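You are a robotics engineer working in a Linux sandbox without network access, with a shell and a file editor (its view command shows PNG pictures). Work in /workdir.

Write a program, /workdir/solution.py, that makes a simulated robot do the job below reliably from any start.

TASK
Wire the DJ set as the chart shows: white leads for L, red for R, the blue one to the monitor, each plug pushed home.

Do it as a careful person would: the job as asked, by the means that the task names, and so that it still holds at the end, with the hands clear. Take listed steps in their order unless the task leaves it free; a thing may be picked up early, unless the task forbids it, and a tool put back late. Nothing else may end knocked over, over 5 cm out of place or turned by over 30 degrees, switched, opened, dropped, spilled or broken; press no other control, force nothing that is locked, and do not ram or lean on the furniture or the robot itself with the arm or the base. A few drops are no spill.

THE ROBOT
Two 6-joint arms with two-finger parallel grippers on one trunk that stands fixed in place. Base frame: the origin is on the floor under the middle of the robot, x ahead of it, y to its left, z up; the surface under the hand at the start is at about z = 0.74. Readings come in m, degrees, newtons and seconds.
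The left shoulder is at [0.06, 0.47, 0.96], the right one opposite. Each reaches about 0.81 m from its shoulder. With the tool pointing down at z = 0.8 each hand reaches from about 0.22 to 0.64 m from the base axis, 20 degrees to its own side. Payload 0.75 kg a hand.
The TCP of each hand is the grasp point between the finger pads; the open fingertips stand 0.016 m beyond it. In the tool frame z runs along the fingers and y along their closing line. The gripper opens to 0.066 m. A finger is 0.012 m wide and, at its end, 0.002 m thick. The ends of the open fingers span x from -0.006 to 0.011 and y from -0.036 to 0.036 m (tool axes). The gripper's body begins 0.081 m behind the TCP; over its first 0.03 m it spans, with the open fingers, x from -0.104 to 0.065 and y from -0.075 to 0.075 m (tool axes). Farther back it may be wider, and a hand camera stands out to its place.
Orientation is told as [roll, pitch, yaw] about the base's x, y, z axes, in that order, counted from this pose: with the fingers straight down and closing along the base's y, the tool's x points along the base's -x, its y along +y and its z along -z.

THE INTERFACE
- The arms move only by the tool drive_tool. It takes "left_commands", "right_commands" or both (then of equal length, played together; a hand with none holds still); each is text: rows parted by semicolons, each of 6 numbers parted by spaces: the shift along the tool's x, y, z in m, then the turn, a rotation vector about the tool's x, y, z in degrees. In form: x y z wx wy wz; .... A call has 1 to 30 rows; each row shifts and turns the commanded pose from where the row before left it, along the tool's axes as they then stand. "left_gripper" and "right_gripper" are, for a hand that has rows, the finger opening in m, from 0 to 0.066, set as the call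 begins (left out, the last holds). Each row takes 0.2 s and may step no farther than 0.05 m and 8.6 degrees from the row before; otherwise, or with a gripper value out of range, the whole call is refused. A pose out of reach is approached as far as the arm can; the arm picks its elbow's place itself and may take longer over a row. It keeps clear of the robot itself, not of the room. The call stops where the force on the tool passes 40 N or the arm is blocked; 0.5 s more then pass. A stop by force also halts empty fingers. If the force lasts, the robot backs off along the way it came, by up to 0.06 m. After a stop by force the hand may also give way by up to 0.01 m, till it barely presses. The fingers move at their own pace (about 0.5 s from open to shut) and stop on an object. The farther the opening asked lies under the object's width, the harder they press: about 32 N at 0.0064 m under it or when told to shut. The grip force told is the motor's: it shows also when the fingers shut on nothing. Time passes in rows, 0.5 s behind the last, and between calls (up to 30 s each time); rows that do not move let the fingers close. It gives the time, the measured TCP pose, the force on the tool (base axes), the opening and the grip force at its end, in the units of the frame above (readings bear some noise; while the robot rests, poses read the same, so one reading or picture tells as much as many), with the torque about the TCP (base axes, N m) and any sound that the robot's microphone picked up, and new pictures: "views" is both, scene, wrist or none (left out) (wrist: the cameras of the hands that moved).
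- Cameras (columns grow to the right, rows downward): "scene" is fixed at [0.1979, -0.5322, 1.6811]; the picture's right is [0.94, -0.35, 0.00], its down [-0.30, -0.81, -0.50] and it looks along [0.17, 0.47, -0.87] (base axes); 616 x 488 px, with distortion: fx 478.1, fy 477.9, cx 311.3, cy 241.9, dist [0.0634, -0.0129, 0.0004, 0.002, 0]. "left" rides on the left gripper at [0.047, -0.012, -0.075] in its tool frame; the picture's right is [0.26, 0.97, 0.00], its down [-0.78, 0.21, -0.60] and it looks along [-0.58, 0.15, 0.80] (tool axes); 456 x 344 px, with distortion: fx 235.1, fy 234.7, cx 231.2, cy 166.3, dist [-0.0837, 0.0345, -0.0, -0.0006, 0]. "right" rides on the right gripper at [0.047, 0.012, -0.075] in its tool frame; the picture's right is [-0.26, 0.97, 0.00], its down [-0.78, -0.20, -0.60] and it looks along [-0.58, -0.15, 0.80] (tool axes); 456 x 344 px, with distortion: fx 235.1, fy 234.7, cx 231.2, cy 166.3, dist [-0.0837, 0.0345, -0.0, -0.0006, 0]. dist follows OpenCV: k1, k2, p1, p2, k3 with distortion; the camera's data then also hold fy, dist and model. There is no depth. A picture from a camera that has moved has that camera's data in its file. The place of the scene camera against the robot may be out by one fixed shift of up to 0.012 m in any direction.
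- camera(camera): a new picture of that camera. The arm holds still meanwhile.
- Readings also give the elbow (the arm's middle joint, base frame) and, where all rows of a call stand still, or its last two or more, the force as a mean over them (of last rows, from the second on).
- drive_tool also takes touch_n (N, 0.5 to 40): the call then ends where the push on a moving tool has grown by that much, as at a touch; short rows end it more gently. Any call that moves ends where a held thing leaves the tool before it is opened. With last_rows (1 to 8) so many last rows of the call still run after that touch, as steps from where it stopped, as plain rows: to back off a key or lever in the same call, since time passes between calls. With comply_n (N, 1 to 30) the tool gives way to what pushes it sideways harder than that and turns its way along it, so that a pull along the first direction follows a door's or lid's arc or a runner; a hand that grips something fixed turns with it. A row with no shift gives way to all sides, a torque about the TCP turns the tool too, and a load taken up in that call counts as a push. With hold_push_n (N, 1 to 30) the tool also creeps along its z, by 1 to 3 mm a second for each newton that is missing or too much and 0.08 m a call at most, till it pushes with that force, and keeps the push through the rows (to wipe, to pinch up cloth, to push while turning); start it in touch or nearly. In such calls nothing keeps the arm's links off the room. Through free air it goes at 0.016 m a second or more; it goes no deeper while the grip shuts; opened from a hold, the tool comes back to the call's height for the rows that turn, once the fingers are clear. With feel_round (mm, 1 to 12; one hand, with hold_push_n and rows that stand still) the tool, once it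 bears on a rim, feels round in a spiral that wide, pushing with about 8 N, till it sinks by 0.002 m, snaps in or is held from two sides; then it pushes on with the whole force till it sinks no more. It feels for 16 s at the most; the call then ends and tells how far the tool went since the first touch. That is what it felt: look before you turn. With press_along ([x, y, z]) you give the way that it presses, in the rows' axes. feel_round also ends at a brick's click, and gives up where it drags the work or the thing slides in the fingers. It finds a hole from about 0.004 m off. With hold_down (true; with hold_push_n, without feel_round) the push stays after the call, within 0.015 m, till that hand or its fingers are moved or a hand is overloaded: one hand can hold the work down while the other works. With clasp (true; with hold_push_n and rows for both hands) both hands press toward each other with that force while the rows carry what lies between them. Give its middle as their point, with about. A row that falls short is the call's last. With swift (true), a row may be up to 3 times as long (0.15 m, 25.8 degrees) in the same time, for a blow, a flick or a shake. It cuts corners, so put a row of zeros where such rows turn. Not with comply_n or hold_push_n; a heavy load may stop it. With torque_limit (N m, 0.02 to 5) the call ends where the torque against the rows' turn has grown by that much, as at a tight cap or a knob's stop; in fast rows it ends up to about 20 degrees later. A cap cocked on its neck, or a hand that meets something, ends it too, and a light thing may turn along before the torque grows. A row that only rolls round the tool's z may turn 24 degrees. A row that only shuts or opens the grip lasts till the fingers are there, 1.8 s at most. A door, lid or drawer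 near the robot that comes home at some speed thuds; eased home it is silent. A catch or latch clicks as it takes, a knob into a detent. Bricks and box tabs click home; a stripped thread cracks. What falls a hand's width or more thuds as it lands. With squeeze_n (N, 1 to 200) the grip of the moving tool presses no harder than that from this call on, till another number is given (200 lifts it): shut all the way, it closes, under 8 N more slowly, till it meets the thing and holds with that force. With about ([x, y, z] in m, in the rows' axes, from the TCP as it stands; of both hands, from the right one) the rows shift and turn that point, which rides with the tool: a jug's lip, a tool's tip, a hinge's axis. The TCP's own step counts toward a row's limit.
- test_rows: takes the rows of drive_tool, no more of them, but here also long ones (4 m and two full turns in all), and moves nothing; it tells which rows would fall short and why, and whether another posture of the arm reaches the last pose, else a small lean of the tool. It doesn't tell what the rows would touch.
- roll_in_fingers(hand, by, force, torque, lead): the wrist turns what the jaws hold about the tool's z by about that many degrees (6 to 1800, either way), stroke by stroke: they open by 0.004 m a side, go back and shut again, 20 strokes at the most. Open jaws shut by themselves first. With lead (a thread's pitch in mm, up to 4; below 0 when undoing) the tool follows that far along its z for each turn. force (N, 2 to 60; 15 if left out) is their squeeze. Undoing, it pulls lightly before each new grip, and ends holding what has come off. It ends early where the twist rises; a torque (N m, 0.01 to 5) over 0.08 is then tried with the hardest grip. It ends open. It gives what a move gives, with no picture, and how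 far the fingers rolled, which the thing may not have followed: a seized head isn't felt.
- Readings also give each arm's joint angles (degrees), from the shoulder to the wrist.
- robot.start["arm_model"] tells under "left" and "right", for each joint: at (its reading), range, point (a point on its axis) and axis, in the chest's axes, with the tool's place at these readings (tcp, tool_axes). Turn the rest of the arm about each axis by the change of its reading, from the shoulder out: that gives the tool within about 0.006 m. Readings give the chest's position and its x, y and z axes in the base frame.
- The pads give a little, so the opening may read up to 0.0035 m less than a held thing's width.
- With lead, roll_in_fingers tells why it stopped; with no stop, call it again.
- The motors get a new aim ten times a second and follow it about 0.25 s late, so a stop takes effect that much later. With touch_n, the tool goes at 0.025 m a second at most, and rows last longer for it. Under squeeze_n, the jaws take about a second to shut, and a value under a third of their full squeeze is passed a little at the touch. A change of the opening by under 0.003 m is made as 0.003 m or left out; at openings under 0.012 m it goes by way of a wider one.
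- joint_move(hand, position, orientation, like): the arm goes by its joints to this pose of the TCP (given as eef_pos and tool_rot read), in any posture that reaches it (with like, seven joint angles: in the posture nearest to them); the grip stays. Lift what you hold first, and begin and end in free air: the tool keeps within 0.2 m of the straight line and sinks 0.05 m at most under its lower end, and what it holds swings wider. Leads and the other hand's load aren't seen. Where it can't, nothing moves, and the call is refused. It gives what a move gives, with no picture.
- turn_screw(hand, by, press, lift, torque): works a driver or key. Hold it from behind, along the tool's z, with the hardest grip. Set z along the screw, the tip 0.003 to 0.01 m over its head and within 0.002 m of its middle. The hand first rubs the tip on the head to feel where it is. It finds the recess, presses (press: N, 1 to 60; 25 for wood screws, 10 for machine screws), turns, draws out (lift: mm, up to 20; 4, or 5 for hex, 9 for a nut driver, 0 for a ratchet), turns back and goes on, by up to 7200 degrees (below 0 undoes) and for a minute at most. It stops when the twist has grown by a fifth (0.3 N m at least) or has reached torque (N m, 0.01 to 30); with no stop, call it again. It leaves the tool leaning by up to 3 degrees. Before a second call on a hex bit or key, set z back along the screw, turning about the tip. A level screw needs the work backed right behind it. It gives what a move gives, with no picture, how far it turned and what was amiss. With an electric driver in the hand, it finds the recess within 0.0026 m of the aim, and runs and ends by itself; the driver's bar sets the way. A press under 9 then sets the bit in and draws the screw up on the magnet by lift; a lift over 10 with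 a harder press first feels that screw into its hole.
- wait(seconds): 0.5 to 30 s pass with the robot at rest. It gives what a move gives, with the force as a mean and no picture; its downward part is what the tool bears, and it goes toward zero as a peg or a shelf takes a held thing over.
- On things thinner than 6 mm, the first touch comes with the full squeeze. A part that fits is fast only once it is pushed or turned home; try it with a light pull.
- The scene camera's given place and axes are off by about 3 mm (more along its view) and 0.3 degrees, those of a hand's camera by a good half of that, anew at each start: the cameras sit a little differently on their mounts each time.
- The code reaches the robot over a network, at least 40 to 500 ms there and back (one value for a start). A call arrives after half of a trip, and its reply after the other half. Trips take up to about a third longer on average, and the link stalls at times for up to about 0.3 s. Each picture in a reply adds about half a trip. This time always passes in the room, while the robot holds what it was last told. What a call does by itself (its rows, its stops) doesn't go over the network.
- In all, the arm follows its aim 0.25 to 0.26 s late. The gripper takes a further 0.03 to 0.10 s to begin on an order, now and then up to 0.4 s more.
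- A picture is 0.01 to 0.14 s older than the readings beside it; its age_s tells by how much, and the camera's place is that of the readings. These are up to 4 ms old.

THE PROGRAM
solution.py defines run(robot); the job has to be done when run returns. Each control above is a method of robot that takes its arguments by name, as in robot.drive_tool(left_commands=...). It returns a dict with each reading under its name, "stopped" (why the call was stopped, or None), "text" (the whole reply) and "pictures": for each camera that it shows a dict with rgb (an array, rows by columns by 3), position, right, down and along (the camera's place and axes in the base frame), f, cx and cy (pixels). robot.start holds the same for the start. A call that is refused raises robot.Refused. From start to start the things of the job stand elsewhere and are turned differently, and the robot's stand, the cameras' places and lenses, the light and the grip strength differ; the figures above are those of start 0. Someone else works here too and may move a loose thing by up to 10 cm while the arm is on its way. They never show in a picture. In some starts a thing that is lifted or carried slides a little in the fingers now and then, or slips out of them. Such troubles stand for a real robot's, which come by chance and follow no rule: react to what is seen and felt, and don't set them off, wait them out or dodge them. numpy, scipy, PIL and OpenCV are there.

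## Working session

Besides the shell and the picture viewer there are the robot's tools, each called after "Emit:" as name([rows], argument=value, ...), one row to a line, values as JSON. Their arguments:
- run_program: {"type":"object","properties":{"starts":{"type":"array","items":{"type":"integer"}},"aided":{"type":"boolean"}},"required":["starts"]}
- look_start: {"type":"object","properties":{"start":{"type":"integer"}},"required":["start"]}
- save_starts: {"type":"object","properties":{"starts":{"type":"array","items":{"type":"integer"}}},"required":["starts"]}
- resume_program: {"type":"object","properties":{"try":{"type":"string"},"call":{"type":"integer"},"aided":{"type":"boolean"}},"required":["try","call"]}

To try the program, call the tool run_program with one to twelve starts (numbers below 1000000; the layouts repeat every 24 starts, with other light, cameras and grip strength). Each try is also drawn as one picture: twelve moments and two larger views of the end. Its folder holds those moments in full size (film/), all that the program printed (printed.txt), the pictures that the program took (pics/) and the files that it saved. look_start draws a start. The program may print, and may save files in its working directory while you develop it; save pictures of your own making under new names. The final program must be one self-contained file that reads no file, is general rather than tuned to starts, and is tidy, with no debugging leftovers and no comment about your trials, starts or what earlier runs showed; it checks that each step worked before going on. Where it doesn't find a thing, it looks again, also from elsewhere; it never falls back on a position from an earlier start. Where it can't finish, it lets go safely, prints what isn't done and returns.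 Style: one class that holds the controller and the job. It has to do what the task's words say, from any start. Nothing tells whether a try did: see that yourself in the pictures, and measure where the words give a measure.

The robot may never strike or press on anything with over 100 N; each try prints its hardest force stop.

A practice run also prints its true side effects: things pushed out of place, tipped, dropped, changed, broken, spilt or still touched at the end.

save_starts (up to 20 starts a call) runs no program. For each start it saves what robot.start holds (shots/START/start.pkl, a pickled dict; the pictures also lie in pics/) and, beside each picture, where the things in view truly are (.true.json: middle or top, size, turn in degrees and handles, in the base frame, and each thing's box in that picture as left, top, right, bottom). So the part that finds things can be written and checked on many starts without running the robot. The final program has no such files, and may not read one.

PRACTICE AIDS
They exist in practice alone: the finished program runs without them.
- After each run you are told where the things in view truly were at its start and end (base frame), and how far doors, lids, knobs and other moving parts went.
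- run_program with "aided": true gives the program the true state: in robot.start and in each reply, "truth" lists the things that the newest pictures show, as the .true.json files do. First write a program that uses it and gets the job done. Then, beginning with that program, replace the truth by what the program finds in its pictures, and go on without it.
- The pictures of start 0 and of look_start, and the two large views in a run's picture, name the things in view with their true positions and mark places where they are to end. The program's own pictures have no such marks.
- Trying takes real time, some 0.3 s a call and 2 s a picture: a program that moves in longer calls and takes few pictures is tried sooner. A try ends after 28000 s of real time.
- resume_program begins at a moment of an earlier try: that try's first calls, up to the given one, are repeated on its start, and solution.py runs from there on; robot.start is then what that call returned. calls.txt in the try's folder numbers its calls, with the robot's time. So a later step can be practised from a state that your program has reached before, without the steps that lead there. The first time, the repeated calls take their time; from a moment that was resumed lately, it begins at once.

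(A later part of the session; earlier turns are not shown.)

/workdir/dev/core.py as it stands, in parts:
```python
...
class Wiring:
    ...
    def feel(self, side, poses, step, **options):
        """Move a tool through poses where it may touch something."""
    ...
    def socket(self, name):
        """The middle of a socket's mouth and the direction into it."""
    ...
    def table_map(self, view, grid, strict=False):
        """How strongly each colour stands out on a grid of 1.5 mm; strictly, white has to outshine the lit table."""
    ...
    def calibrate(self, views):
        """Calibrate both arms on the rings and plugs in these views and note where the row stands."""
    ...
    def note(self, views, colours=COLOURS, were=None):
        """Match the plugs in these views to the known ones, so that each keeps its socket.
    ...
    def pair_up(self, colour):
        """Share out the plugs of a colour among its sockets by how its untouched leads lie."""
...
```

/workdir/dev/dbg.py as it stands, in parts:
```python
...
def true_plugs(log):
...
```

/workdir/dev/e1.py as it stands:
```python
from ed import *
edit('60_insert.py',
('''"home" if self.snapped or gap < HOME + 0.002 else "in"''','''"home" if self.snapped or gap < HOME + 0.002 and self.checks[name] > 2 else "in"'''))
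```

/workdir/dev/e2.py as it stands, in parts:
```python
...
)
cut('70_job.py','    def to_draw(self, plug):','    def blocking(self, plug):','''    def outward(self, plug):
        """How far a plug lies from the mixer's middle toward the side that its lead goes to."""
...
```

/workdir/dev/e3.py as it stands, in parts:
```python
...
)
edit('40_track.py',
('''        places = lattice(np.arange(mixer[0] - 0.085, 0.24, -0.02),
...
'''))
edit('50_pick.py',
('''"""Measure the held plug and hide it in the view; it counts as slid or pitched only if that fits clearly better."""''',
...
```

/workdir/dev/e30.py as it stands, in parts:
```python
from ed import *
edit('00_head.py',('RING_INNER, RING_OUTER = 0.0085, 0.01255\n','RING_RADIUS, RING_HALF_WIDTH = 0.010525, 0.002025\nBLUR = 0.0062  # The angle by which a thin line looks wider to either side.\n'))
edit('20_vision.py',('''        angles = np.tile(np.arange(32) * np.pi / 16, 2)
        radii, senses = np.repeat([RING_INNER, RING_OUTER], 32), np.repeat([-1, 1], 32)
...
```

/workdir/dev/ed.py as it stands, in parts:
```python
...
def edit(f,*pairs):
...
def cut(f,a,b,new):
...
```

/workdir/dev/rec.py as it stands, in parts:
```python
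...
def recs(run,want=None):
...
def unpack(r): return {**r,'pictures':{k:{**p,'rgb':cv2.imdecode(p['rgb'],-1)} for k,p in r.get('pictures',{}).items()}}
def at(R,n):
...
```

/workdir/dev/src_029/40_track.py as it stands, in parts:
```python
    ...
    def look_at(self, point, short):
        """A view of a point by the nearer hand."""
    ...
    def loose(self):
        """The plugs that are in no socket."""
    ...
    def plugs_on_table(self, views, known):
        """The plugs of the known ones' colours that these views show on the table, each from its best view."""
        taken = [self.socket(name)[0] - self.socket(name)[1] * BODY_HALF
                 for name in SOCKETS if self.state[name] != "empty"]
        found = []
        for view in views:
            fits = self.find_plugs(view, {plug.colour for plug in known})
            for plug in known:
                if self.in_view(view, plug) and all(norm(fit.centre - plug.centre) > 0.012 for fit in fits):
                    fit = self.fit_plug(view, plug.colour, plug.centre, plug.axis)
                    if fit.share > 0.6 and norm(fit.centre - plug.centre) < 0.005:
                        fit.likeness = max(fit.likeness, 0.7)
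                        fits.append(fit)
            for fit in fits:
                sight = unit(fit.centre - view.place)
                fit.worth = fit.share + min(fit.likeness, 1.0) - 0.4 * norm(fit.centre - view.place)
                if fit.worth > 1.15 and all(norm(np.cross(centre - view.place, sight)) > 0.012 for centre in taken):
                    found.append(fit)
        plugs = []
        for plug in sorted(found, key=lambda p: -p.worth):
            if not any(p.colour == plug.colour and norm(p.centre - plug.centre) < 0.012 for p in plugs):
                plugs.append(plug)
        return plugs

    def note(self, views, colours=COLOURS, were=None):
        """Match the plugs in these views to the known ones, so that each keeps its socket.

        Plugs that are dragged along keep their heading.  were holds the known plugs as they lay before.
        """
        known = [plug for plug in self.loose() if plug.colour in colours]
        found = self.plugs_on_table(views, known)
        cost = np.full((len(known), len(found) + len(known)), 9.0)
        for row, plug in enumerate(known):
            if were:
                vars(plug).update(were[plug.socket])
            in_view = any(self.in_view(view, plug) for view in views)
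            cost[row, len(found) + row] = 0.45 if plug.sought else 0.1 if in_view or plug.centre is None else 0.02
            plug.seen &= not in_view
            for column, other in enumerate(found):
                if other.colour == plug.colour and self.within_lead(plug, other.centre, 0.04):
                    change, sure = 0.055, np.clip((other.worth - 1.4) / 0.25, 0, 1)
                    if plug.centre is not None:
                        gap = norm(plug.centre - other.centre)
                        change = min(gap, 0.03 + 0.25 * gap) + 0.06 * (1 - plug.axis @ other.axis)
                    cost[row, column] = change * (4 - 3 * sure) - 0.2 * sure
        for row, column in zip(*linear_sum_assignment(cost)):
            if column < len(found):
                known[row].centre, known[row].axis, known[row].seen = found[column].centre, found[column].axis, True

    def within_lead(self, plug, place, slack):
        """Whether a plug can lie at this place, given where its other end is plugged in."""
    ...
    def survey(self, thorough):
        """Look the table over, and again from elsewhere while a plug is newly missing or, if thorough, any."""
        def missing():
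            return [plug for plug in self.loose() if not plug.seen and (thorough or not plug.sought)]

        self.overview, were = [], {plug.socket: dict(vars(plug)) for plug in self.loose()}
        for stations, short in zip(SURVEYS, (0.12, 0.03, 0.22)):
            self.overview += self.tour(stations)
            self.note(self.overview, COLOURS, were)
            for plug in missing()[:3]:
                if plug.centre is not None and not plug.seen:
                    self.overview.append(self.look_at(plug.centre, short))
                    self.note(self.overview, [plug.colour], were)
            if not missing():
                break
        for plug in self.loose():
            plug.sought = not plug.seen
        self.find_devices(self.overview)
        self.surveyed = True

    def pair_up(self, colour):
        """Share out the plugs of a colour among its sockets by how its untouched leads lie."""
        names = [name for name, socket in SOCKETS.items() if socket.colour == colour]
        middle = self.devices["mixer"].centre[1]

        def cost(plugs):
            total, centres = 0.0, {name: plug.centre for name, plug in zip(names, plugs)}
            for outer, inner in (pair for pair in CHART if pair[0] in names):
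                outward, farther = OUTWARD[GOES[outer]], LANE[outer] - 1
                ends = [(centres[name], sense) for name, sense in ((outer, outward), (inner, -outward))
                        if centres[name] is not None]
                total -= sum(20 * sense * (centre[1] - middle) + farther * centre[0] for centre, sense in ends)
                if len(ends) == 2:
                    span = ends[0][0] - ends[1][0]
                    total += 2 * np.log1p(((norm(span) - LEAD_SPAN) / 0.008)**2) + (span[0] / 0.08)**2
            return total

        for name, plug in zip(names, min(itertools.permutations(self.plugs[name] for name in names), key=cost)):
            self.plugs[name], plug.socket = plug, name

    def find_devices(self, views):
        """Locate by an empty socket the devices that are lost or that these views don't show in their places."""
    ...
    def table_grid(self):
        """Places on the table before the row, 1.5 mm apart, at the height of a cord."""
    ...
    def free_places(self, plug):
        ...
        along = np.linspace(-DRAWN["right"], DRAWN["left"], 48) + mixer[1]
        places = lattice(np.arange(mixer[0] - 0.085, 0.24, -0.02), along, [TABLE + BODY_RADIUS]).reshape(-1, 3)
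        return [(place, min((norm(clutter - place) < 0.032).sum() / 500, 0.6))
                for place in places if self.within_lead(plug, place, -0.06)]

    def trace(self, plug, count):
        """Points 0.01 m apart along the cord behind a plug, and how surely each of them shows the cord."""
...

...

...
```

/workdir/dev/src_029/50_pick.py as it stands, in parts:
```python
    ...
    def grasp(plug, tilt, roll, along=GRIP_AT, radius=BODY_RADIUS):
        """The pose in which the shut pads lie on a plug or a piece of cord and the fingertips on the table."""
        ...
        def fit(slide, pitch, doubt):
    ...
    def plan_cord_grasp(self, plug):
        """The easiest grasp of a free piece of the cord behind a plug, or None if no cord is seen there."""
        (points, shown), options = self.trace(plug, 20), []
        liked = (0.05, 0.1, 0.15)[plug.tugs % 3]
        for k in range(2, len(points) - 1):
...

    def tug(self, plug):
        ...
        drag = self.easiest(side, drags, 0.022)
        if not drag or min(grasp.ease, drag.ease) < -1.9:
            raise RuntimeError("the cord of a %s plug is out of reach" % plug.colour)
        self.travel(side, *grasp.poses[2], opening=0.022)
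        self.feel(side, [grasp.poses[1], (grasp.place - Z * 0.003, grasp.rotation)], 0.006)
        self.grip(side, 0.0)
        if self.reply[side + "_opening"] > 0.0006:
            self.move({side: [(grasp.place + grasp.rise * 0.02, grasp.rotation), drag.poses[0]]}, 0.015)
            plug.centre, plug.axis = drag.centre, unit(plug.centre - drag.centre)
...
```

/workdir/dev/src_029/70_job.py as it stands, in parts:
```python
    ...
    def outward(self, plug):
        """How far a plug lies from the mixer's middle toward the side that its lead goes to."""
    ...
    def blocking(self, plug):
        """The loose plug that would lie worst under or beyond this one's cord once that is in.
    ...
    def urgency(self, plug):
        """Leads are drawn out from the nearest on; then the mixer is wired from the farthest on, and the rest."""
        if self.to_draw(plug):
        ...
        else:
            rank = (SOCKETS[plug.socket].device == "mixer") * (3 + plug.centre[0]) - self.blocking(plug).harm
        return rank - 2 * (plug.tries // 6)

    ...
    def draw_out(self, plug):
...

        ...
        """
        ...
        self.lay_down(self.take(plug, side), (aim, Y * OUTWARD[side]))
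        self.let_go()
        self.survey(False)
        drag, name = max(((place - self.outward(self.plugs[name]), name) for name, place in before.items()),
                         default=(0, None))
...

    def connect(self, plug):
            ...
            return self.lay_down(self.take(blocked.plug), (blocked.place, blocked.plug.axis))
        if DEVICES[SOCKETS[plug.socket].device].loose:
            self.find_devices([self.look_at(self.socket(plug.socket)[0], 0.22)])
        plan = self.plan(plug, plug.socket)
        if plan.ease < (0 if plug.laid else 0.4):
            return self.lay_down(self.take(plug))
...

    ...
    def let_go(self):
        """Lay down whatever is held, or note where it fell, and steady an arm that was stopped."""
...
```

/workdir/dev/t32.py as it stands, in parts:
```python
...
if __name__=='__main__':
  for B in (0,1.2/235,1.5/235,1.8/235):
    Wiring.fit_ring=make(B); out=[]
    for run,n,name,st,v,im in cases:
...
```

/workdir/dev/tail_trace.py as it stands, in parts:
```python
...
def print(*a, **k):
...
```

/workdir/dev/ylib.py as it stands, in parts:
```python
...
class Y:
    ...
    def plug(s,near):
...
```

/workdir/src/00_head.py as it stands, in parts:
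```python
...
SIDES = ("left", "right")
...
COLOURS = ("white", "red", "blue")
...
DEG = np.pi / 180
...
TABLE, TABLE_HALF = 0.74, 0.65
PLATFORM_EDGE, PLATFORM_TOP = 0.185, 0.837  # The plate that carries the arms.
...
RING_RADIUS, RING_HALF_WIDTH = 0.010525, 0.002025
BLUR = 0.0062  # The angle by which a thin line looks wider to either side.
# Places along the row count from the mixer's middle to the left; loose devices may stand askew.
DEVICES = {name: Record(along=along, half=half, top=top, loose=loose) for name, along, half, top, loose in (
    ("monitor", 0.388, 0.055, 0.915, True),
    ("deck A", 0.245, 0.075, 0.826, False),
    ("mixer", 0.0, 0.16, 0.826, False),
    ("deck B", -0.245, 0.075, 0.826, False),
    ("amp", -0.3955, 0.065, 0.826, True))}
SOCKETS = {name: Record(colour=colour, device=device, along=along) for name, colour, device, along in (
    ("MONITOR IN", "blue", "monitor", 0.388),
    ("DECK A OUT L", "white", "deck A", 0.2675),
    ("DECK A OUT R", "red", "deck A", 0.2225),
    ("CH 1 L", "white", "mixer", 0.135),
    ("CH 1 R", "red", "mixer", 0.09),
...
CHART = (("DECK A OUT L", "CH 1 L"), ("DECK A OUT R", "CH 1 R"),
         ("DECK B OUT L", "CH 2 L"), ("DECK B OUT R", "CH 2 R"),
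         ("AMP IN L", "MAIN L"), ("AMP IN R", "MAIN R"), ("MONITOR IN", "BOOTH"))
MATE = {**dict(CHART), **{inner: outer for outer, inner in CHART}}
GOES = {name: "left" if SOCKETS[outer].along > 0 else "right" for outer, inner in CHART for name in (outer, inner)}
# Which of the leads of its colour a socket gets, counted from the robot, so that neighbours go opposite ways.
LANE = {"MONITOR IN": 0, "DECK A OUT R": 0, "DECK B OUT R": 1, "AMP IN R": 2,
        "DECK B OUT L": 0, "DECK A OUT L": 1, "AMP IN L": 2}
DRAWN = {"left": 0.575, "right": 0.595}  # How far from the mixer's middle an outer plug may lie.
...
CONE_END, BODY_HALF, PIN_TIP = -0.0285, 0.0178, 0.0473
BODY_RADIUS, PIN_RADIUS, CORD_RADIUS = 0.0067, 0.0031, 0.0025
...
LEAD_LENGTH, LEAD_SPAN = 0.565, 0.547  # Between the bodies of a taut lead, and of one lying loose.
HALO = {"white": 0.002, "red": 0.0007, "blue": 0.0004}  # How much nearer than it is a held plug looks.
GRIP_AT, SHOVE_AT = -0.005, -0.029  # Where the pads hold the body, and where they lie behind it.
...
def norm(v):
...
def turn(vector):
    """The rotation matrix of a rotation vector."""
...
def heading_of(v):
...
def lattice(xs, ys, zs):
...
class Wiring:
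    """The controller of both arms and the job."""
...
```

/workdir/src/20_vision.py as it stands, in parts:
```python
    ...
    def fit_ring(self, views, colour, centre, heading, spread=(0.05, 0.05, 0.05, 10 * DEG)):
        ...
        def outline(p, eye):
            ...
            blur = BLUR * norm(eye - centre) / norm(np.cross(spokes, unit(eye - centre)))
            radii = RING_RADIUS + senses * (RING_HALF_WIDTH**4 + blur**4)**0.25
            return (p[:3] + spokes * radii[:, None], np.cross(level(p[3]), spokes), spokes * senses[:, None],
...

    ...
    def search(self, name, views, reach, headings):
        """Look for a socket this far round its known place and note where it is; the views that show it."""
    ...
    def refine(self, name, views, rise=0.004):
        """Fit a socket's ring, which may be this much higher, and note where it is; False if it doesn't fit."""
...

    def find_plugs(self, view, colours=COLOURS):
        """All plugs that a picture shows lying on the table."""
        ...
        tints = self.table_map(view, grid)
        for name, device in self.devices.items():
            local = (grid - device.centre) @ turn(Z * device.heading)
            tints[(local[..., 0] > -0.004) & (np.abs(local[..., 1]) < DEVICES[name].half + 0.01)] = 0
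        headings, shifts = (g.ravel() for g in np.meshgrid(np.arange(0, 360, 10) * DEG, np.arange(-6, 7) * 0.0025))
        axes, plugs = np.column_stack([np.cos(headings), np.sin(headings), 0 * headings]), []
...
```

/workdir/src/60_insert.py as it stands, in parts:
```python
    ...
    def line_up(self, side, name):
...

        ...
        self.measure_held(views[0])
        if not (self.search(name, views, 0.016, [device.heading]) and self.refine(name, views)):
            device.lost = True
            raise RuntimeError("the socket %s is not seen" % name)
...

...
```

```bash
cd /workdir/dev; export OMP_NUM_THREADS=1; 
cat > e31.py <<'E'
from ed import *
cut('40_track.py','    def trace(self, plug, count):',None,'''    def tracer(self, colour):
        """A function that tells for points how surely the last survey shows a cord of this colour there."""
        grid = self.table_grid()
        tints = [self.table_map(view, grid, True)[..., COLOURS.index(colour)] for view in self.overview]
        tints = [np.pad(np.clip(cv2.GaussianBlur(tint, (0, 0), 0.7) / 0.2, 0, 1), 1) for tint in tints]

        def shows(points):
            sure = 0
            for view, tint in zip(self.overview, tints):
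                rays = points - view.place
                shadows = view.place + rays * (grid[0, 0, 2] - view.place[2]) / rays[:, 2:] - grid[0, 0]
                cells = np.clip(np.round(shadows[:, :2] / 0.0015) + 1, 0, np.array(tint.shape) - 1).astype(int)
                sure = np.maximum(sure, tint[cells[:, 0], cells[:, 1]])
            return sure

        return shows

    def trace(self, plug, count, shows):
        """Likely courses of the cord behind a plug, the best first: points 0.01 m apart, last headings, scores."""
        start, axis, rise = plug.centre, plug.axis, 0.0
        if self.state[plug.socket] != "empty":
            mouth, axis = self.socket(plug.socket)
            start, rise = mouth - axis * BODY_HALF, mouth[2] - TABLE - CORD_RADIUS
        heights = TABLE + CORD_RADIUS + rise * np.cos(np.minimum(np.arange(count + 1) / HANG, 1) * np.pi / 2)**2
        paths = np.r_[(start + axis * CONE_END)[:2], heights[0]][None, None]
        headings, scores, bends = np.array([heading_of(-axis)]), np.zeros(1), np.arange(-5, 6) * 7 * DEG
        for fall in np.diff(heights):
            headings, ends = (headings[:, None] + bends).ravel(), np.repeat(paths[:, -1], len(bends), axis=0)
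            steps = np.column_stack([np.cos(headings), np.sin(headings), 0 * headings]) * np.sqrt(1e-4 - fall**2)
            steps[:, 2] = fall
            scores = (scores[:, None] - 2 * bends**2).ravel() + (shows(ends + steps / 2) + shows(ends + steps)) / 2
            order = np.argsort(-scores)
            kinds = np.round(np.column_stack([ends + steps, headings]) / [0.003, 0.003, 1, 14 * DEG]) @ [1e6, 1e3, 0, 1]
            best = order[np.sort(np.unique(kinds[order], return_index=True)[1])[:600]]
            paths = np.concatenate([paths[best // len(bends)], (ends + steps)[best, None]], axis=1)
            headings, scores = headings[best], scores[best]
        return paths, headings, scores

    def joins(self, colour):
        """For pairs of plugs of a colour, how much worse their cords' courses fit if they are one cord."""
        shows, costs = self.tracer(colour), {}
        halves = {name: self.trace(plug, 25, shows) for name, plug in self.plugs.items()
                  if plug.colour == colour and (plug.seen or self.state[name] != "empty")}
        for one, other in itertools.combinations(halves, 2):
            (paths, headings, scores), (other_paths, other_headings, other_scores) = halves[one], halves[other]
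            apart = norm(paths[:, None, -1] - other_paths[:, -1])
            strain = apart / 0.01 + 10 * (1 + np.cos(headings[:, None] - other_headings))
            costs[one, other] = costs[other, one] = (
                scores[0] + other_scores[0] - (scores[:, None] + other_scores - strain).max())
        return costs
''')
edit('00_head.py',('HALO = {','HANG = 13  # Centimetres of cord between a socket and the table.\nHALO = {'))
edit('50_pick.py',('''        (points, shown), options = self.trace(plug, 20), []
''','''        shows, options = self.tracer(plug.colour), []
        points = self.trace(plug, 20 if plug.tugs % 2 == 0 else 40, shows)[0][0]
        shown = shows(points)
'''))
E
python3 e31.py; python3 build.py tail_trace.py
cat > t34.py <<'E'
from rec import *
import re,sys,core
AB=dict(zip(SOCKETS,'MON aL aR 1L 1R BOO mL mR 2L 2R bL bR pL pR'.split()))
def surveys(run):
    """(first call, last call) of each survey before a NEXT"""
    out=[];pics=[]
    for l in open(f'../runs/{run}/log.txt'):
        m=re.match(r'#(\d+) \S+ (\S+)',l)
        if m and 'survey' in m[2] and 'find_dev' not in m[2] and 'PIC' in l: pics.append(int(m[1]))
        m=re.match(r'== NEXT #(\d+) (\w+)\S* (\S+)',l)
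        if m:
            if pics: out.append((pics,int(m[1]),m[2],m[3]))
            pics=[]
    return out
def load(R,pics,n):
    w=at(R,n+1); w.overview=[]
    for k in pics:
        v=at(R,k); w.overview+=[v.view(h) for h in v.reply['pictures']]
    return w
if __name__=='__main__':
  run=sys.argv[1]; S=surveys(run); sel=[s for s in S if s[3]=='ease'][::int(sys.argv[2])]
  need={k for s in sel for k in s[0]+[s[1]+1]}; R=recs(run,lambda n,st,r:n in need)
  for pics,n,who,act in sel:
    w=load(R,pics,n); row=[]
    for colour in ('white','red'):
        t=time.time(); J=w.joins(colour)
        true=[(AB[a],J[a,b]) for a,b in CHART if (a,b) in J]; false=sorted((c,AB[a]+'-'+AB[b]) for (a,b),c in J.items() if a<b and MATE[a]!=b)
        row.append(' '.join('%s:%.1f'%x for x in true)+'  F '+' '.join('%s:%.1f'%x[::-1] for x in false[:2]))
    print(n,who,' || '.join(row),'%.1fs'%(time.time()-t))
E
python3 t34.py 029_start9 1 & python3 t34.py 029_start21 1 > o21.txt; wait; head -14 o21.txt
```

```text
205 1L aL:0.3 bL:0.2 pL:0.3  F pL-bL:13.7 bL-mL:17.2 || aR:0.9 bR:0.2 pR:0.2  F bR-mR:9.3 2R-mR:9.3 1.2s
232 mL aL:0.2 bL:0.1 pL:0.2  F pL-bL:13.5 bL-mL:17.1 || aR:0.8 bR:0.3 pR:0.2  F 2R-mR:9.1 bR-mR:9.3 1.2s
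293 2R aL:0.4 bL:0.1 pL:0.0  F pL-2L:16.3 bL-mL:16.4 || aR:0.7 bR:0.4 pR:0.3  F bR-mR:10.2 pR-2R:10.4 1.1s
321 mR aL:0.5 bL:0.2 pL:0.3  F pL-2L:16.2 bL-mL:16.6 || aR:0.7 bR:0.1 pR:0.3  F bR-mR:0.9 pR-2R:1.3 1.1s
350 BOO aL:0.1 bL:0.2 pL:0.3  F bL-mL:16.5 pL-2L:16.5 || aR:0.9 bR:0.2 pR:0.2  F bR-mR:8.2 pR-2R:8.6 1.7s
379 1R aL:0.4 bL:0.2 pL:0.2  F pL-2L:16.3 bL-mL:16.5 || aR:0.9 bR:0.2 pR:0.1  F bR-mR:8.5 pR-2R:8.5 1.1s
410 2L aL:0.4 bL:0.2 pL:0.1  F bL-mL:16.4 pL-2L:16.5 || aR:0.3 bR:0.3 pR:0.4  F bR-mR:8.1 pR-2R:8.6 1.2s
442 aR aL:0.4 bL:0.6 pL:0.4  F pL-bL:7.5 pL-2L:8.1 || aR:0.2 bR:0.2 pR:0.1  F pR-bR:3.7 bR-mR:8.5 1.3s
485 aL aL:0.5 bL:0.6 pL:0.2  F pL-bL:7.1 pL-2L:8.4 || aR:0.6 bR:0.2 pR:0.2  F pR-2R:8.3 bR-mR:8.5 1.1s
512 MON aL:0.5 bL:0.5 pL:0.3  F pL-bL:7.0 pL-2L:8.3 || aR:0.6 bR:0.2 pR:0.2  F pR-2R:8.3 bR-mR:8.7 1.3s
543 bL aL:0.2 bL:0.7 pL:0.2  F pL-bL:7.6 pL-2L:8.4 || aR:0.7 bR:0.2 pR:0.2  F pR-2R:8.5 bR-mR:8.7 1.1s
574 bR aL:0.5 bL:1.2 pL:0.4  F pL-2L:4.3 bL-mL:7.2 || aR:0.4 bR:0.2 pR:0.2  F pR-2R:8.5 bR-mR:8.6 1.2s
601 pL aL:0.4 bL:1.3 pL:0.8  F pL-2L:5.4 bL-mL:6.5 || aR:0.5 bR:0.6 pR:0.3  F pR-2R:4.3 bR-mR:4.4 2.3s
636 pR aL:0.3 bL:1.2 pL:0.8  F pL-2L:4.7 bL-mL:7.0 || aR:0.6 bR:0.6 pR:0.2  F bR-mR:4.2 pR-2R:5.1 1.3s
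352 1L aL:0.2 bL:0.3 pL:0.6  F pL-bL:15.2 2L-mL:15.6 || aR:0.5 bR:0.4 pR:0.5  F bR-mR:5.5 pR-2R:8.7 1.5s
383 1R aL:0.6 bL:0.4 pL:0.6  F pL-bL:15.2 2L-mL:15.9 || aR:0.5 bR:0.5 pR:0.5  F bR-mR:8.6 pR-2R:8.8 1.5s
411 mL aL:0.2 bL:0.2 pL:0.5  F pL-bL:14.9 2L-mL:15.7 || aR:0.1 bR:0.4 pR:0.8  F bR-mR:8.7 pR-2R:8.8 1.1s
423 BOO aL:0.5 bL:0.5 pL:0.6  F pL-bL:14.9 2L-mL:15.4 || aR:0.2 bR:0.3 pR:0.4  F bR-mR:5.9 pR-2R:10.2 1.1s
449 mL aL:0.3 bL:0.5 pL:0.7  F pL-bL:14.7 2L-mL:16.0 || aR:0.2 bR:0.6 pR:0.5  F bR-mR:5.9 pR-2R:10.2 1.1s
478 mR aL:0.2 bL:6.0 pL:12.1  F 2L-mL:0.4 pL-bL:0.4 || aR:0.2 bR:0.3 pR:0.6  F bR-mR:10.1 pR-2R:10.3 1.1s
511 2L aL:0.5 bL:10.6 pL:12.0  F 2L-mL:0.1 pL-bL:0.4 || aR:0.4 bR:0.5 pR:0.3  F 2R-mR:9.4 bR-mR:11.0 1.1s
545 2R aL:0.7 bL:11.4 pL:13.9  F pL-bL:0.5 2L-mL:2.4 || aR:0.3 bR:0.5 pR:0.2  F 2R-mR:9.9 bR-mR:11.1 1.3s
573 aR aL:0.4 bL:12.9 pL:13.7  F pL-bL:0.4 2L-mL:2.4 || aR:0.5 bR:0.4 pR:0.1  F bR-mR:8.5 pR-2R:9.2 1.2s
598 aL aL:0.4 bL:13.4 pL:13.6  F pL-bL:0.4 2L-mL:2.6 || aR:0.8 bR:0.3 pR:0.1  F 2R-mR:8.5 bR-mR:8.8 1.6s
626 MON aL:0.8 bL:13.0 pL:13.2  F pL-bL:0.4 2L-mL:1.8 || aR:0.7 bR:0.3 pR:0.2  F bR-mR:8.5 2R-mR:9.0 1.1s
663 bL aL:1.3 bL:13.4 pL:13.5  F pL-bL:0.5 2L-mL:3.1 || aR:0.7 bR:0.4 pR:0.2  F bR-mR:8.4 pR-2R:9.3 1.6s
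694 bR aL:1.3 bL:12.5 pL:12.1  F pL-bL:0.7 2L-mL:1.3 || aR:0.6 bR:0.5 pR:0.3  F bR-mR:8.4 pR-2R:9.2 1.7s
706 bR aL:1.0 bL:12.5 pL:12.1  F pL-bL:0.5 2L-mL:1.2 || aR:0.7 bR:0.2 pR:0.1  F bR-mR:8.5 pR-2R:8.7 1.2s
```

```bash
cd /workdir/dev; export OMP_NUM_THREADS=1; 
cat > e32.py <<'E'
from ed import *
edit('00_head.py',('''# Which of the leads of its colour a socket gets, counted from the robot, so that neighbours go opposite ways.
LANE = {"MONITOR IN": 0, "DECK A OUT R": 0, "DECK B OUT R": 1, "AMP IN R": 2,
        "DECK B OUT L": 0, "DECK A OUT L": 1, "AMP IN L": 2}''','''# Which of the leads of its colour a socket gets, counted from the robot, so that few cords cross.
LANE = {"MONITOR IN": 0, "DECK A OUT R": 0, "AMP IN R": 1, "DECK B OUT R": 2,
        "AMP IN L": 0, "DECK A OUT L": 1, "DECK B OUT L": 2}'''))
edit('40_track.py',
('''                if fit.worth > 1.15 and all(norm(np.cross(centre - view.place, sight)) > 0.012 for centre in taken):
''','''                if fit.worth > 1.15 and not self.under_devices(fit.centre) and all(
                        norm(np.cross(centre - view.place, sight)) > 0.012 for centre in taken):
'''),
('''            cost[row, len(found) + row] = 0.45 if plug.sought else 0.1 if in_view or plug.centre is None else 0.02
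''','''            cost[row, len(found) + row] = 0.1 if in_view or plug.sought or plug.centre is None else 0.02
'''),
('''                    cost[row, column] = change * (4 - 3 * sure) - 0.2 * sure
''','''                    change = change * (4 - 3 * sure) - 0.2 * sure
                    cost[row, column] = min(change, 0.055 + 0.1 * change) if plug.sought else change
'''),
('''        Plugs that are dragged along keep their heading.  were holds the known plugs as they lay before.
''','''        Plugs that are dragged along keep their heading; one long sought may be any that is left over.
        were holds the known plugs as they lay before.
'''),
('''        self.find_devices(self.overview)
        self.surveyed = True
''','''        self.find_devices(self.overview)
        for colour in {plug.colour for plug in self.loose()} - {"blue"}:
            self.sort_out(colour)
        self.surveyed = True
'''),
('''                if len(ends) == 2:
''','''                if len(ends) == 2:
                    total += (max(PLATFORM_EDGE + 0.04 - centres[outer][0], 0) / 0.04)**2
'''),
('''        for name, plug in zip(names, min(itertools.permutations(self.plugs[name] for name in names), key=cost)):
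            self.plugs[name], plug.socket = plug, name
''','''        self.share_out(names, cost)

    def sort_out(self, colour):
        """Give loose plugs of a colour other sockets where their cords clearly show that they were mixed up."""
        joins, names = self.joins(colour), [plug.socket for plug in self.loose() if plug.colour == colour]

        def cost(plugs):
            new = {**self.plugs, **dict(zip(names, plugs))}
            changes = [(self.plugs[name].centre, new[name].centre) for name in names if new[name].socket != name]
            return (sum(min(joins.get((new[outer].socket, new[inner].socket), 3), 8) for outer, inner in CHART)
                    + sum(1.5 + (0 if a is None or b is None else 3 * norm(a - b)) for a, b in changes))

        self.share_out(names, cost)

    def share_out(self, names, cost):
        """Deal the plugs of these sockets out anew in the order that costs least."""
        for name, plug in zip(names, min(itertools.permutations(self.plugs[name] for name in names), key=cost)):
            self.plugs[name], plug.socket = plug, name
'''),
('''        places = lattice(np.arange(mixer[0] - 0.085, 0.24, -0.02), along, [TABLE + BODY_RADIUS]).reshape(-1, 3)
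        return [(place, min((norm(clutter - place) < 0.032).sum() / 500, 0.6))
                for place in places if self.within_lead(plug, place, -0.06)]
''','''        places = lattice(np.arange(mixer[0] - 0.07, 0.24, -0.015), along, [TABLE + BODY_RADIUS]).reshape(-1, 3)
        return [(place, min(np.interp(norm(clutter - place), (0.017, 0.023, 0.04), (0.005, 0.0004, 0)).sum(), 0.6))
                for place in places if self.within_lead(plug, place, -0.06)]
'''))
edit('20_vision.py',('''        for name, device in self.devices.items():
            local = (grid - device.centre) @ turn(Z * device.heading)
            tints[(local[..., 0] > -0.004) & (np.abs(local[..., 1]) < DEVICES[name].half + 0.01)] = 0
''','''        tints[self.under_devices(grid)] = 0
'''),
('''    def find_plugs(self, view, colours=COLOURS):''','''    def under_devices(self, points):
        """Which of these points lie under or behind a device."""
        under = np.zeros(points.shape[:-1], bool)
        for name, device in self.devices.items():
            local = (points - device.centre) @ turn(Z * device.heading)
            under |= (local[..., 0] > -0.004) & (np.abs(local[..., 1]) < DEVICES[name].half + 0.01)
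        return under

    def find_plugs(self, view, colours=COLOURS):'''))
edit('50_pick.py',('''        if not drag or min(grasp.ease, drag.ease) < -1.9:
''','''        if not drag or min(grasp.ease, drag.ease) < -1.9:
            plug.tries += 2
'''),
('''        self.feel(side, [grasp.poses[1], (grasp.place - Z * 0.003, grasp.rotation)], 0.006)
''','''        self.feel(side, [grasp.poses[1], (grasp.place - Z * 0.003, grasp.rotation)], 0.006)
        if self.reply[side + "_wrist_force"][2] > 17:
            self.feel(side, [grasp.poses[0]], 0.006)
'''))
edit('60_insert.py',('''        if not (self.search(name, views, 0.016, [device.heading]) and self.refine(name, views)):
''','''        found = self.search(name, views, 0.016, [device.heading]) and self.refine(name, views)
        if not found and SOCKETS[name].device != "mixer":
'''))
edit('70_job.py',('''            rank = (SOCKETS[plug.socket].device == "mixer") * (3 + plug.centre[0]) - self.blocking(plug).harm
''','''            socket = SOCKETS[plug.socket]
            rank = (socket.device == "mixer") * (3 + plug.centre[0] + 1.5 * abs(socket.along)) - self.blocking(plug).harm
'''),
('''"""Leads are drawn out from the nearest on; then the mixer is wired from the farthest on, and the rest."""''','''"""Leads are drawn out from the nearest on; then the mixer is wired from its ends inward, and the rest."""'''),
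('''        self.let_go()
        self.survey(False)
''','''        plug.draws += 2 * (DRAWN[side] - self.outward(plug) > rest - 0.03)
        self.let_go()
        self.survey(False)
'''),
('''        if DEVICES[SOCKETS[plug.socket].device].loose:
            self.find_devices([self.look_at(self.socket(plug.socket)[0], 0.22)])
''','''        if DEVICES[SOCKETS[plug.socket].device].loose:
            self.devices[SOCKETS[plug.socket].device].lost = True
            self.find_devices([self.look_at(self.socket(plug.socket)[0], 0.22), *self.overview])
'''))
E
python3 e32.py; python3 build.py tail_trace.py; python3 lint.py
cat > t35.py <<'E'
from t34 import *
for run in sys.argv[1:]:
    S=surveys(run); need={k for s in S for k in s[0]+[s[1]+1]}; R=recs(run,lambda n,st,r:n in need); out=[]; worst=[]
    for pics,n,who,act in S:
        if n+1 not in R: continue
        w=load(R,pics,n)
        for colour in {p.colour for p in w.loose()}-{'blue'}:
            J=w.joins(colour); w.joins=lambda c:J; names=[p.socket for p in w.loose() if p.colour==colour]
            def so(names,cost):
                ps=[w.plugs[k] for k in names]; alts=[o for o in itertools.permutations(ps) if any(a is not b for a,b in zip(o,ps))]
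                if alts:
                    b=min(alts,key=cost); g=cost(ps)-cost(b); worst.append(g)
                    if g>-2: out.append('#%d %s g%.1f %s'%(n,who,g,','.join(AB[p.socket]+'>'+AB[k] for p,k in zip(b,names) if p.socket!=k)))
            w.share_out=so; w.sort_out(colour); del w.joins
            big=[AB[a]+':%.0f'%J[a,b] for a,b in CHART if J.get((a,b),0)>4]
            if big: out.append('(#%d %s)'%(n,' '.join(big)))
    print(run,len(worst),'; '.join(out),flush=True)
E
(python3 t35.py 029_start{4,10,12,13,14,15} > o1.txt & python3 t35.py 029_start{9,16,17,19,20,21} > o2.txt; wait); cat o1.txt o2.txt | cut -c1-900
```

```text
undefined self.* set() unused methods set()
unused globals set()
long [1626] 1758
029_start4 59 
029_start10 49 (#521 bL:17); (#549 bL:16)
029_start12 18 
029_start13 63 (#460 pL:13); (#488 pL:12); (#517 pL:17); (#537 pL:12); (#567 pL:18)
029_start14 55 (#591 bL:14)
029_start15 53 
029_start9 49 
029_start16 70 (#370 pL:12); (#397 pL:12); (#413 pL:12); (#431 aL:12 pL:14); (#431 bR:7); (#493 bL:45 pL:17); (#509 pL:6); (#528 pL:7); (#552 pL:6); (#570 pL:7); (#588 pL:7); (#612 pL:7); (#652 pL:6); (#670 pL:5); (#693 pL:6); (#716 pL:7)
029_start17 51 
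029_start19 61 (#350 pR:5)
029_start20 53 
029_start21 72 (#172 bL:40); #478 mR g10.0 pL>2L,2L>pL; (#478 bL:6 pL:12); #511 2L g12.3 pL>2L,2L>pL; (#511 bL:11 pL:12); (#545 bL:11 pL:14); (#573 bL:13 pL:14); (#598 bL:13 pL:14); (#626 bL:13 pL:13); (#663 bL:13 pL:14); (#694 bL:12 pL:12); (#706 bL:13 pL:12); (#738 bL:11 pL:11)
```

```bash
cd /workdir/dev; export OMP_NUM_THREADS=1; 
python3 - <<'E'
from ed import *
edit('70_job.py',('''            socket = SOCKETS[plug.socket]
            rank = (socket.device == "mixer") * (3 + plug.centre[0] + 1.5 * abs(socket.along)) - self.blocking(plug).harm
''','''            inner = 3 + plug.centre[0] + 1.5 * abs(SOCKETS[plug.socket].along)
            rank = (plug.socket not in LANE) * inner - self.blocking(plug).harm
'''))
E
python3 build.py tail_trace.py; python3 lint.py
cat > t36.py <<'E'
from rec import *
import sys,core
AB=dict(zip(SOCKETS,'MON aL aR 1L 1R BOO mL mR 2L 2R bL bR pL pR'.split()))
for run in sys.argv[1:]:
    R=recs(run,lambda n,st,r:n<=9 and st.startswith('prepare>tour')); row=[]
    T=true_plugs([R[n].r for n in R])
    for B in (0,.0062):
        core.BLUR=B; w=Wiring(Record(start=unpack(R[0].r))); views=[]
        for n in range(1,10):
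            w.reply=unpack(R[n].r); views+=[w.view(h) for h in SIDES]
        res=[]; adj=w.adjust
        def a2(s,l): o=adj(s,l); res.append((sum(x[1]<14 for x in s),o[1])); return o
        w.adjust=a2; t=time.time(); ok=w.calibrate(views); w.note(views); w.overview=views[-6:]; w.find_devices=lambda v:0
        E=np.array([min((p.centre-q.centre for q in T if q.colour==p.colour),key=norm) for p in w.loose() if p.seen]); E=E[norm(E)<.02]
        row.append('B%.0f %s n%d r%.2f mix%s err mean%s sd%s (%d) %.0fs'%(B*1e3,ok,*res[-1],(w.devices['mixer'].centre*1e3).round(1),(E.mean(0)*1e3).round(1),(E.std(0)*1e3).round(1),len(E),time.time()-t))
    for c in COLOURS: w.pair_up(c)
    print(run[9:],' | '.join(row)); print('    ',' '.join('%s:%.0f,%.0f'%(AB[k],*(p.centre[:2]*1e3)) for k,p in w.plugs.items() if k in LANE and p.seen),flush=True)
E
(python3 t36.py 029_start{4,10,12,13,14,15} > o1.txt & python3 t36.py 029_start{9,16,17,19,20,21} > o2.txt; wait); cat o1.txt o2.txt | sed 's/  */ /g' | cut -c1-300
```

```text
undefined self.* set() unused methods set()
unused globals set()
long [] 1758Traceback (most recent call last):
  File "/workdir/dev/t36.py", line 10, in <module>
    w.reply=unpack(R[n].r); views+=[w.view(h) for h in SIDES]
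                   ~^^^
KeyError: 1
Traceback (most recent call last):
  File "/workdir/dev/t36.py", line 10, in <module>
    w.reply=unpack(R[n].r); views+=[w.view(h) for h in SIDES]
                   ~^^^
KeyError: 1
```

```bash
cd /workdir/dev; export OMP_NUM_THREADS=1; head -12 ../runs/029_start4/log.txt | cut -c1-140; sed -i "s/lambda n,st,r:n<=9 and st.startswith('prepare>tour'))/lambda n,st,r:n<=14 and st.startswith('prepare>tour') and r.get('pictures'))/; s/for n in range(1,10):/for n in sorted(R)[1:10]:/" t36.py
(python3 t36.py 029_start{4,10,12,13,14,15} > o1.txt & python3 t36.py 029_start{9,16,17,19,20,21} > o2.txt; wait); cat o1.txt o2.txt | sed 's/  */ /g' | cut -c1-300
```

```text
#1 t0.8 let_go>anchor l[338.1 105.9 988.5] F[0 0 0] o66.0   
#2 t1.6 let_go>anchor r[ 306.7 -178.3 1101.3] F[0 0 2] o66.0   
#3 t4.6 prepare>tour>move l[328.4 122.  916.6] F[ 4 -5  0] o66.0 r[ 329.8 -331.7  918.3] F[1 0 2] o66.0 PIC  
     err l [-1.6  2.  -3.4] [ 0.3  0.3 -0.2] sag [ 0.  -0.8 -0.4 -0.   0.1  0.1] play [0.2 1.  0.4 0.3 0.2 0.3]
#4 t9.0 prepare>tour>move l[359.8 170.4 900.3] F[-4  4  0] o66.0 r[ 328.1 -438.4  948.3] F[5 1 0] o66.0 PIC  
#5 t14.3 prepare>tour>move l[349.2 249.5 918.5] F[ 4 -4 -1] o66.0 r[ 332.1 -280.7  918.3] F[-2 -2  0] o66.0 PIC  
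#6 t18.0 prepare>tour>move l[330.7 279.1 919.2] F[ 5 -3 -2] o66.0 r[ 348.5 -250.5  920.3] F[-4 -3 -1] o66.0 PIC  
#7 t23.3 prepare>tour>move l[330.  439.2 952.6] F[ 2 -1 -3] o66.0 r[ 360.4 -168.4  901.3] F[-3 -5  0] o66.0 PIC  
#8 t27.6 prepare>tour>move l[331.1 330.3 918.2] F[-3  4  0] o66.0 r[ 328.4 -118.7  919.1] F[3 6 1] o66.0 PIC  
#9 t32.1 prepare>tour>move l[229.2 458.8 999.7] F[ 5 -1  0] o66.0 r[ 230.7 -100.6 1002. ] F[-2 -2  0] o66.0 PIC  
#10 t34.2 prepare>tour>move l[230.3 280.5 999. ] F[-3  3 -1] o66.0 r[ 230.4 -281.8  998.5] F[4 3 0] o66.0 PIC  
#11 t36.3 prepare>tour>move l[ 230.6   99.9 1001.1] F[-4  5 -2] o66.0 r[ 229.9 -458.9 1000.4] F[4 0 0] o66.0 PIC  
4 B0 True n52 r0.27 mix[524.7 -30.8 783.8] err mean[ 1.1 -0.4 -0.8] sd[0.8 0.5 0.2] (10) 26s | B6 True n57 r0.23 mix[527.7 -30.8 784.1] err mean[ 2.7 -0.4 -0.7] sd[0.9 0.4 0.2] (10) 24s
 MON:302,157 aL:411,134 aR:234,281 bL:466,-299 bR:420,-182 pL:278,-275 pR:354,-149
10 B0 True n52 r0.33 mix[527.7 118.6 784.2] err mean[ 2.7 -1.6 -0.8] sd[1.9 1. 0.2] (11) 32s | B6 True n59 r0.35 mix[529. 118. 783.9] err mean[ 3.4 -1.7 -0.7] sd[2. 0.8 0.3] (11) 34s
 MON:315,319 aL:470,489 aR:308,470 bL:476,-285 bR:509,-155 pR:345,-152
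12 B0 True n51 r0.35 mix[482.7 24. 783.8] err mean[ 7.4 2.1 -0.9] sd[3.9 1.7 0.4] (11) 32s | B6 True n55 r0.35 mix[485.2 24.2 783.5] err mean[ 8.9 2.3 -0.8] sd[3.8 1.6 0.4] (11) 32s
 MON:249,215 aL:408,148 aR:312,348 bL:431,-293 bR:385,-199 pL:213,-192 pR:267,-319
13 B0 True n48 r0.28 mix[523. -34.9 783.3] err mean[-1.1 -3.8 -1. ] sd[2.1 0.7 0.3] (10) 29s | B6 True n55 r0.30 mix[525.1 -34.5 783. ] err mean[-0.1 -3.4 -1. ] sd[2.1 0.7 0.3] (10) 28s
 MON:313,225 aL:388,219 aR:350,207 bL:496,-342 bR:469,-238 pR:218,-412
9 B0 True n44 r0.36 mix[524.8 -30.3 784. ] err mean[ 1.3 0.1 -1. ] sd[1.4 0.9 0.5] (12) 28s | B6 True n60 r0.34 mix[527.7 -31.1 783.9] err mean[ 2.7 -0.5 -0.9] sd[1.7 0.8 0.5] (12) 28s
 MON:301,84 aL:323,135 aR:229,194 bL:481,-386 bR:471,-225 pL:249,-191 pR:338,-242
16 B0 True n58 r0.38 mix[534. -26.8 784.2] err mean[10.9 2.5 -1. ] sd[1. 1. 0.4] (10) 26s | B6 True n58 r0.40 mix[537.1 -27.2 784.4] err mean[12.5 2.3 -0.8] sd[1. 1.2 0.4] (10) 28s
 MON:321,218 aL:388,182 aR:254,209 bL:494,-366 bR:425,-209 pL:320,-229 pR:251,-200
17 B0 True n57 r0.24 mix[521.1 -27.5 783.6] err mean[-3.1 1.6 -0.9] sd[1.4 0.6 0.2] (11) 25s | B6 True n58 r0.26 mix[524.1 -28. 783.8] err mean[-1.4 1.2 -0.8] sd[1.3 0.7 0.3] (11) 25s
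 MON:310,235 aL:380,216 aR:215,197 bL:458,-284 bR:419,-281 pL:277,-278 pR:348,-236
19 B0 True n54 r0.30 mix[524.3 70. 783.1] err mean[ 0.2 -0.2 -0.8] sd[0.8 0.5 0.2] (9) 28s | B6 True n57 r0.29 mix[527.8 69.8 783.3] err mean[ 2.5 -0.2 -0.7] sd[0.7 0.5 0.2] (9) 28s
 MON:315,377 aL:264,403 aR:219,275 bL:461,-214 bR:501,-103 pL:404,-358 pR:356,-177
20 B0 True n54 r0.26 mix[522.6 69.8 784.2] err mean[-1.9 -0.1 -1. ] sd[0.6 0.6 0.3] (10) 25s | B6 True n55 r0.28 mix[525. 69.9 784.3] err mean[-0.7 0. -0.9] sd[0.8 0.9 0.3] (10) 24s
 MON:306,284 aL:386,265 aR:231,209 bL:433,-293 bR:404,-103 pL:265,-120 pR:296,-97
21 B0 True n46 r0.32 mix[524.8 -32.6 783.4] err mean[ 0.5 -1.4 -1.1] sd[2. 0.6 0.2] (10) 25s | B6 True n61 r0.28 mix[527.2 -32.8 783.4] err mean[ 1.8 -1.7 -1. ] sd[1.9 0.5 0.2] (10) 23s
 MON:313,120 aL:389,207 aR:250,196 bL:458,-403 bR:432,-245 pR:355,-334Traceback (most recent call last):
  File "/workdir/dev/t36.py", line 15, in <module>
    row.append('B%.0f %s n%d r%.2f mix%s err mean%s sd%s (%d) %.0fs'%(B*1e3,ok,*res[-1],(w.devices['mixer'].centre*1e3).round(1),(E.mean(0)*1e3).round(1),(E.std(0)*1e3).round(1),len(E),time.time()-t))
                                                                                         ~~~~~~~~~^^^^^^^^^
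KeyError: 'mixer'
```

```bash
cd /workdir/dev; export OMP_NUM_THREADS=1; grep -c CAL ../runs/029_start1[45]/log.txt; grep CAL ../runs/029_start14/log.txt | cut -c1-200
python3 - <<'E'
from ed import *
edit('20_vision.py',('(RING_HALF_WIDTH**4 + blur**4)**0.25','np.maximum(RING_HALF_WIDTH, blur)'))
edit('00_head.py',('BLUR = 0.0062  # The angle by which a thin line looks wider to either side.','BLUR = 0.006  # The least angle that half the width of a line seems to take up.'))
E
python3 build.py tail_trace.py; sed -i 's/for B in (0,.0062)/for B in (.006,)/' t36.py; sed -i 's/for B in (0,1.2\/235,1.5\/235,1.8\/235):/for B in (1,):/; s/Wiring.fit_ring=make(B); //' t32.py
(python3 t36.py 029_start{4,10,12,13,15,14} > o1.txt & python3 t36.py 029_start{9,16,17,19,20,21} > o2.txt; wait); cat o1.txt o2.txt | grep -v "^ " | sed 's/  */ /g' | cut -c1-300; python3 t32.py
```

```text
../runs/029_start14/log.txt:2
../runs/029_start15/log.txt:1
  CAL False [ 0.4 -0.  -0.2 -1.1  0.3  1.4] [-0.7 -0.4  0.3  2.5 -0.1  1.1] [-1.2 -0.2  1.4] [-0.1 -0.8  0.3] 
  CAL True [ 0.4  0.1 -0.1 -1.1 -0.1  1.2] [-0.8 -0.1  0.3  2.4 -0.2  1.2] [-0.5 -0.1  2.6] [-0.2 -0.8  0.6] [575.5 119.7 784.3]
4 B6 True n58 r0.22 mix[526.5 -30.8 784. ] err mean[ 2. -0.3 -0.7] sd[0.9 0.4 0.2] (10) 25s
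10 B6 True n59 r0.33 mix[528.3 118.1 784. ] err mean[ 3.1 -1.8 -0.8] sd[2.1 0.8 0.3] (11) 31s
12 B6 True n58 r0.36 mix[483.7 23.9 783.9] err mean[ 8. 2.1 -0.9] sd[3.9 1.7 0.4] (11) 30s
13 B6 True n55 r0.31 mix[523.9 -34.6 783.3] err mean[-0.7 -3.5 -1. ] sd[2.1 0.7 0.3] (10) 28s
15 B6 True n56 r0.28 mix[522.2 -32.6 783. ] err mean[-2.9 -2.1 -1. ] sd[1.3 0.6 0.4] (11) 30s
14 B6 True n31 r0.32 mix[578.4 120.2 783.8] err mean[ 3.7 0.4 -1.2] sd[1. 0.7 0.8] (11) 26s
9 B6 True n58 r0.36 mix[526.2 -30.9 783.9] err mean[ 2. -0.3 -1. ] sd[1.6 0.9 0.5] (12) 27s
16 B6 True n58 r0.38 mix[535.9 -26.9 784.1] err mean[11.9 2.5 -0.9] sd[1. 1.1 0.4] (10) 24s
17 B6 True n58 r0.23 mix[523.1 -27.9 783.8] err mean[-1.9 1.4 -0.8] sd[1.3 0.7 0.3] (11) 23s
19 B6 True n58 r0.26 mix[526.1 69.8 783.4] err mean[ 1.5 -0.1 -0.7] sd[0.6 0.5 0.2] (9) 28s
20 B6 True n54 r0.28 mix[524.5 70.1 784.3] err mean[-1. 0.1 -0.9] sd[0.8 0.8 0.3] (10) 25s
21 B6 True n60 r0.30 mix[525.7 -32.5 783.4] err mean[ 1. -1.4 -1. ] sd[1.8 0.5 0.2] (10) 27s
235 0.21/1.00/2 T-2 | 0.19/0.78/9 T-4 | 0.17/0.88/8 T0 | 0.17/0.72/11 T0 | 0.15/0.89/6 T21 | 0.14/0.94/6 T21 | 0.14/0.95/5 T21 | 0.12/0.89/7 T21 | 0.21/1.00/-4 T1 | 0.20/0.92/5 T-2 | 0.19/0.98/2 T0 | 0.19/0.81/7 T0 | 0.17/1.00/1 T-3 | 0.18/0.83/7 T-1 | 0.17/0.78/8 T0 | 0.13/0.72/11 T0 | 0.20/1.00/3 T0 | 0.23/1.00/5 T0 | 0.23/1.00/4 T2 | 0.22/0.88/7 T0 | 0.24/1.00/-1 T1 | 0.22/0.86/8 T0 | 0.18/0.81/8 T2 | 0.18/0.75/9 T0 | 0.22/1.00/3 T0 | 0.21/1.00/2 T-1 | 0.20/1.00/1 T1 | 0.20/0.94/5 T-5 | 0.15/0.83/7 T-6 | 0.18/0.97/6 T-6
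```

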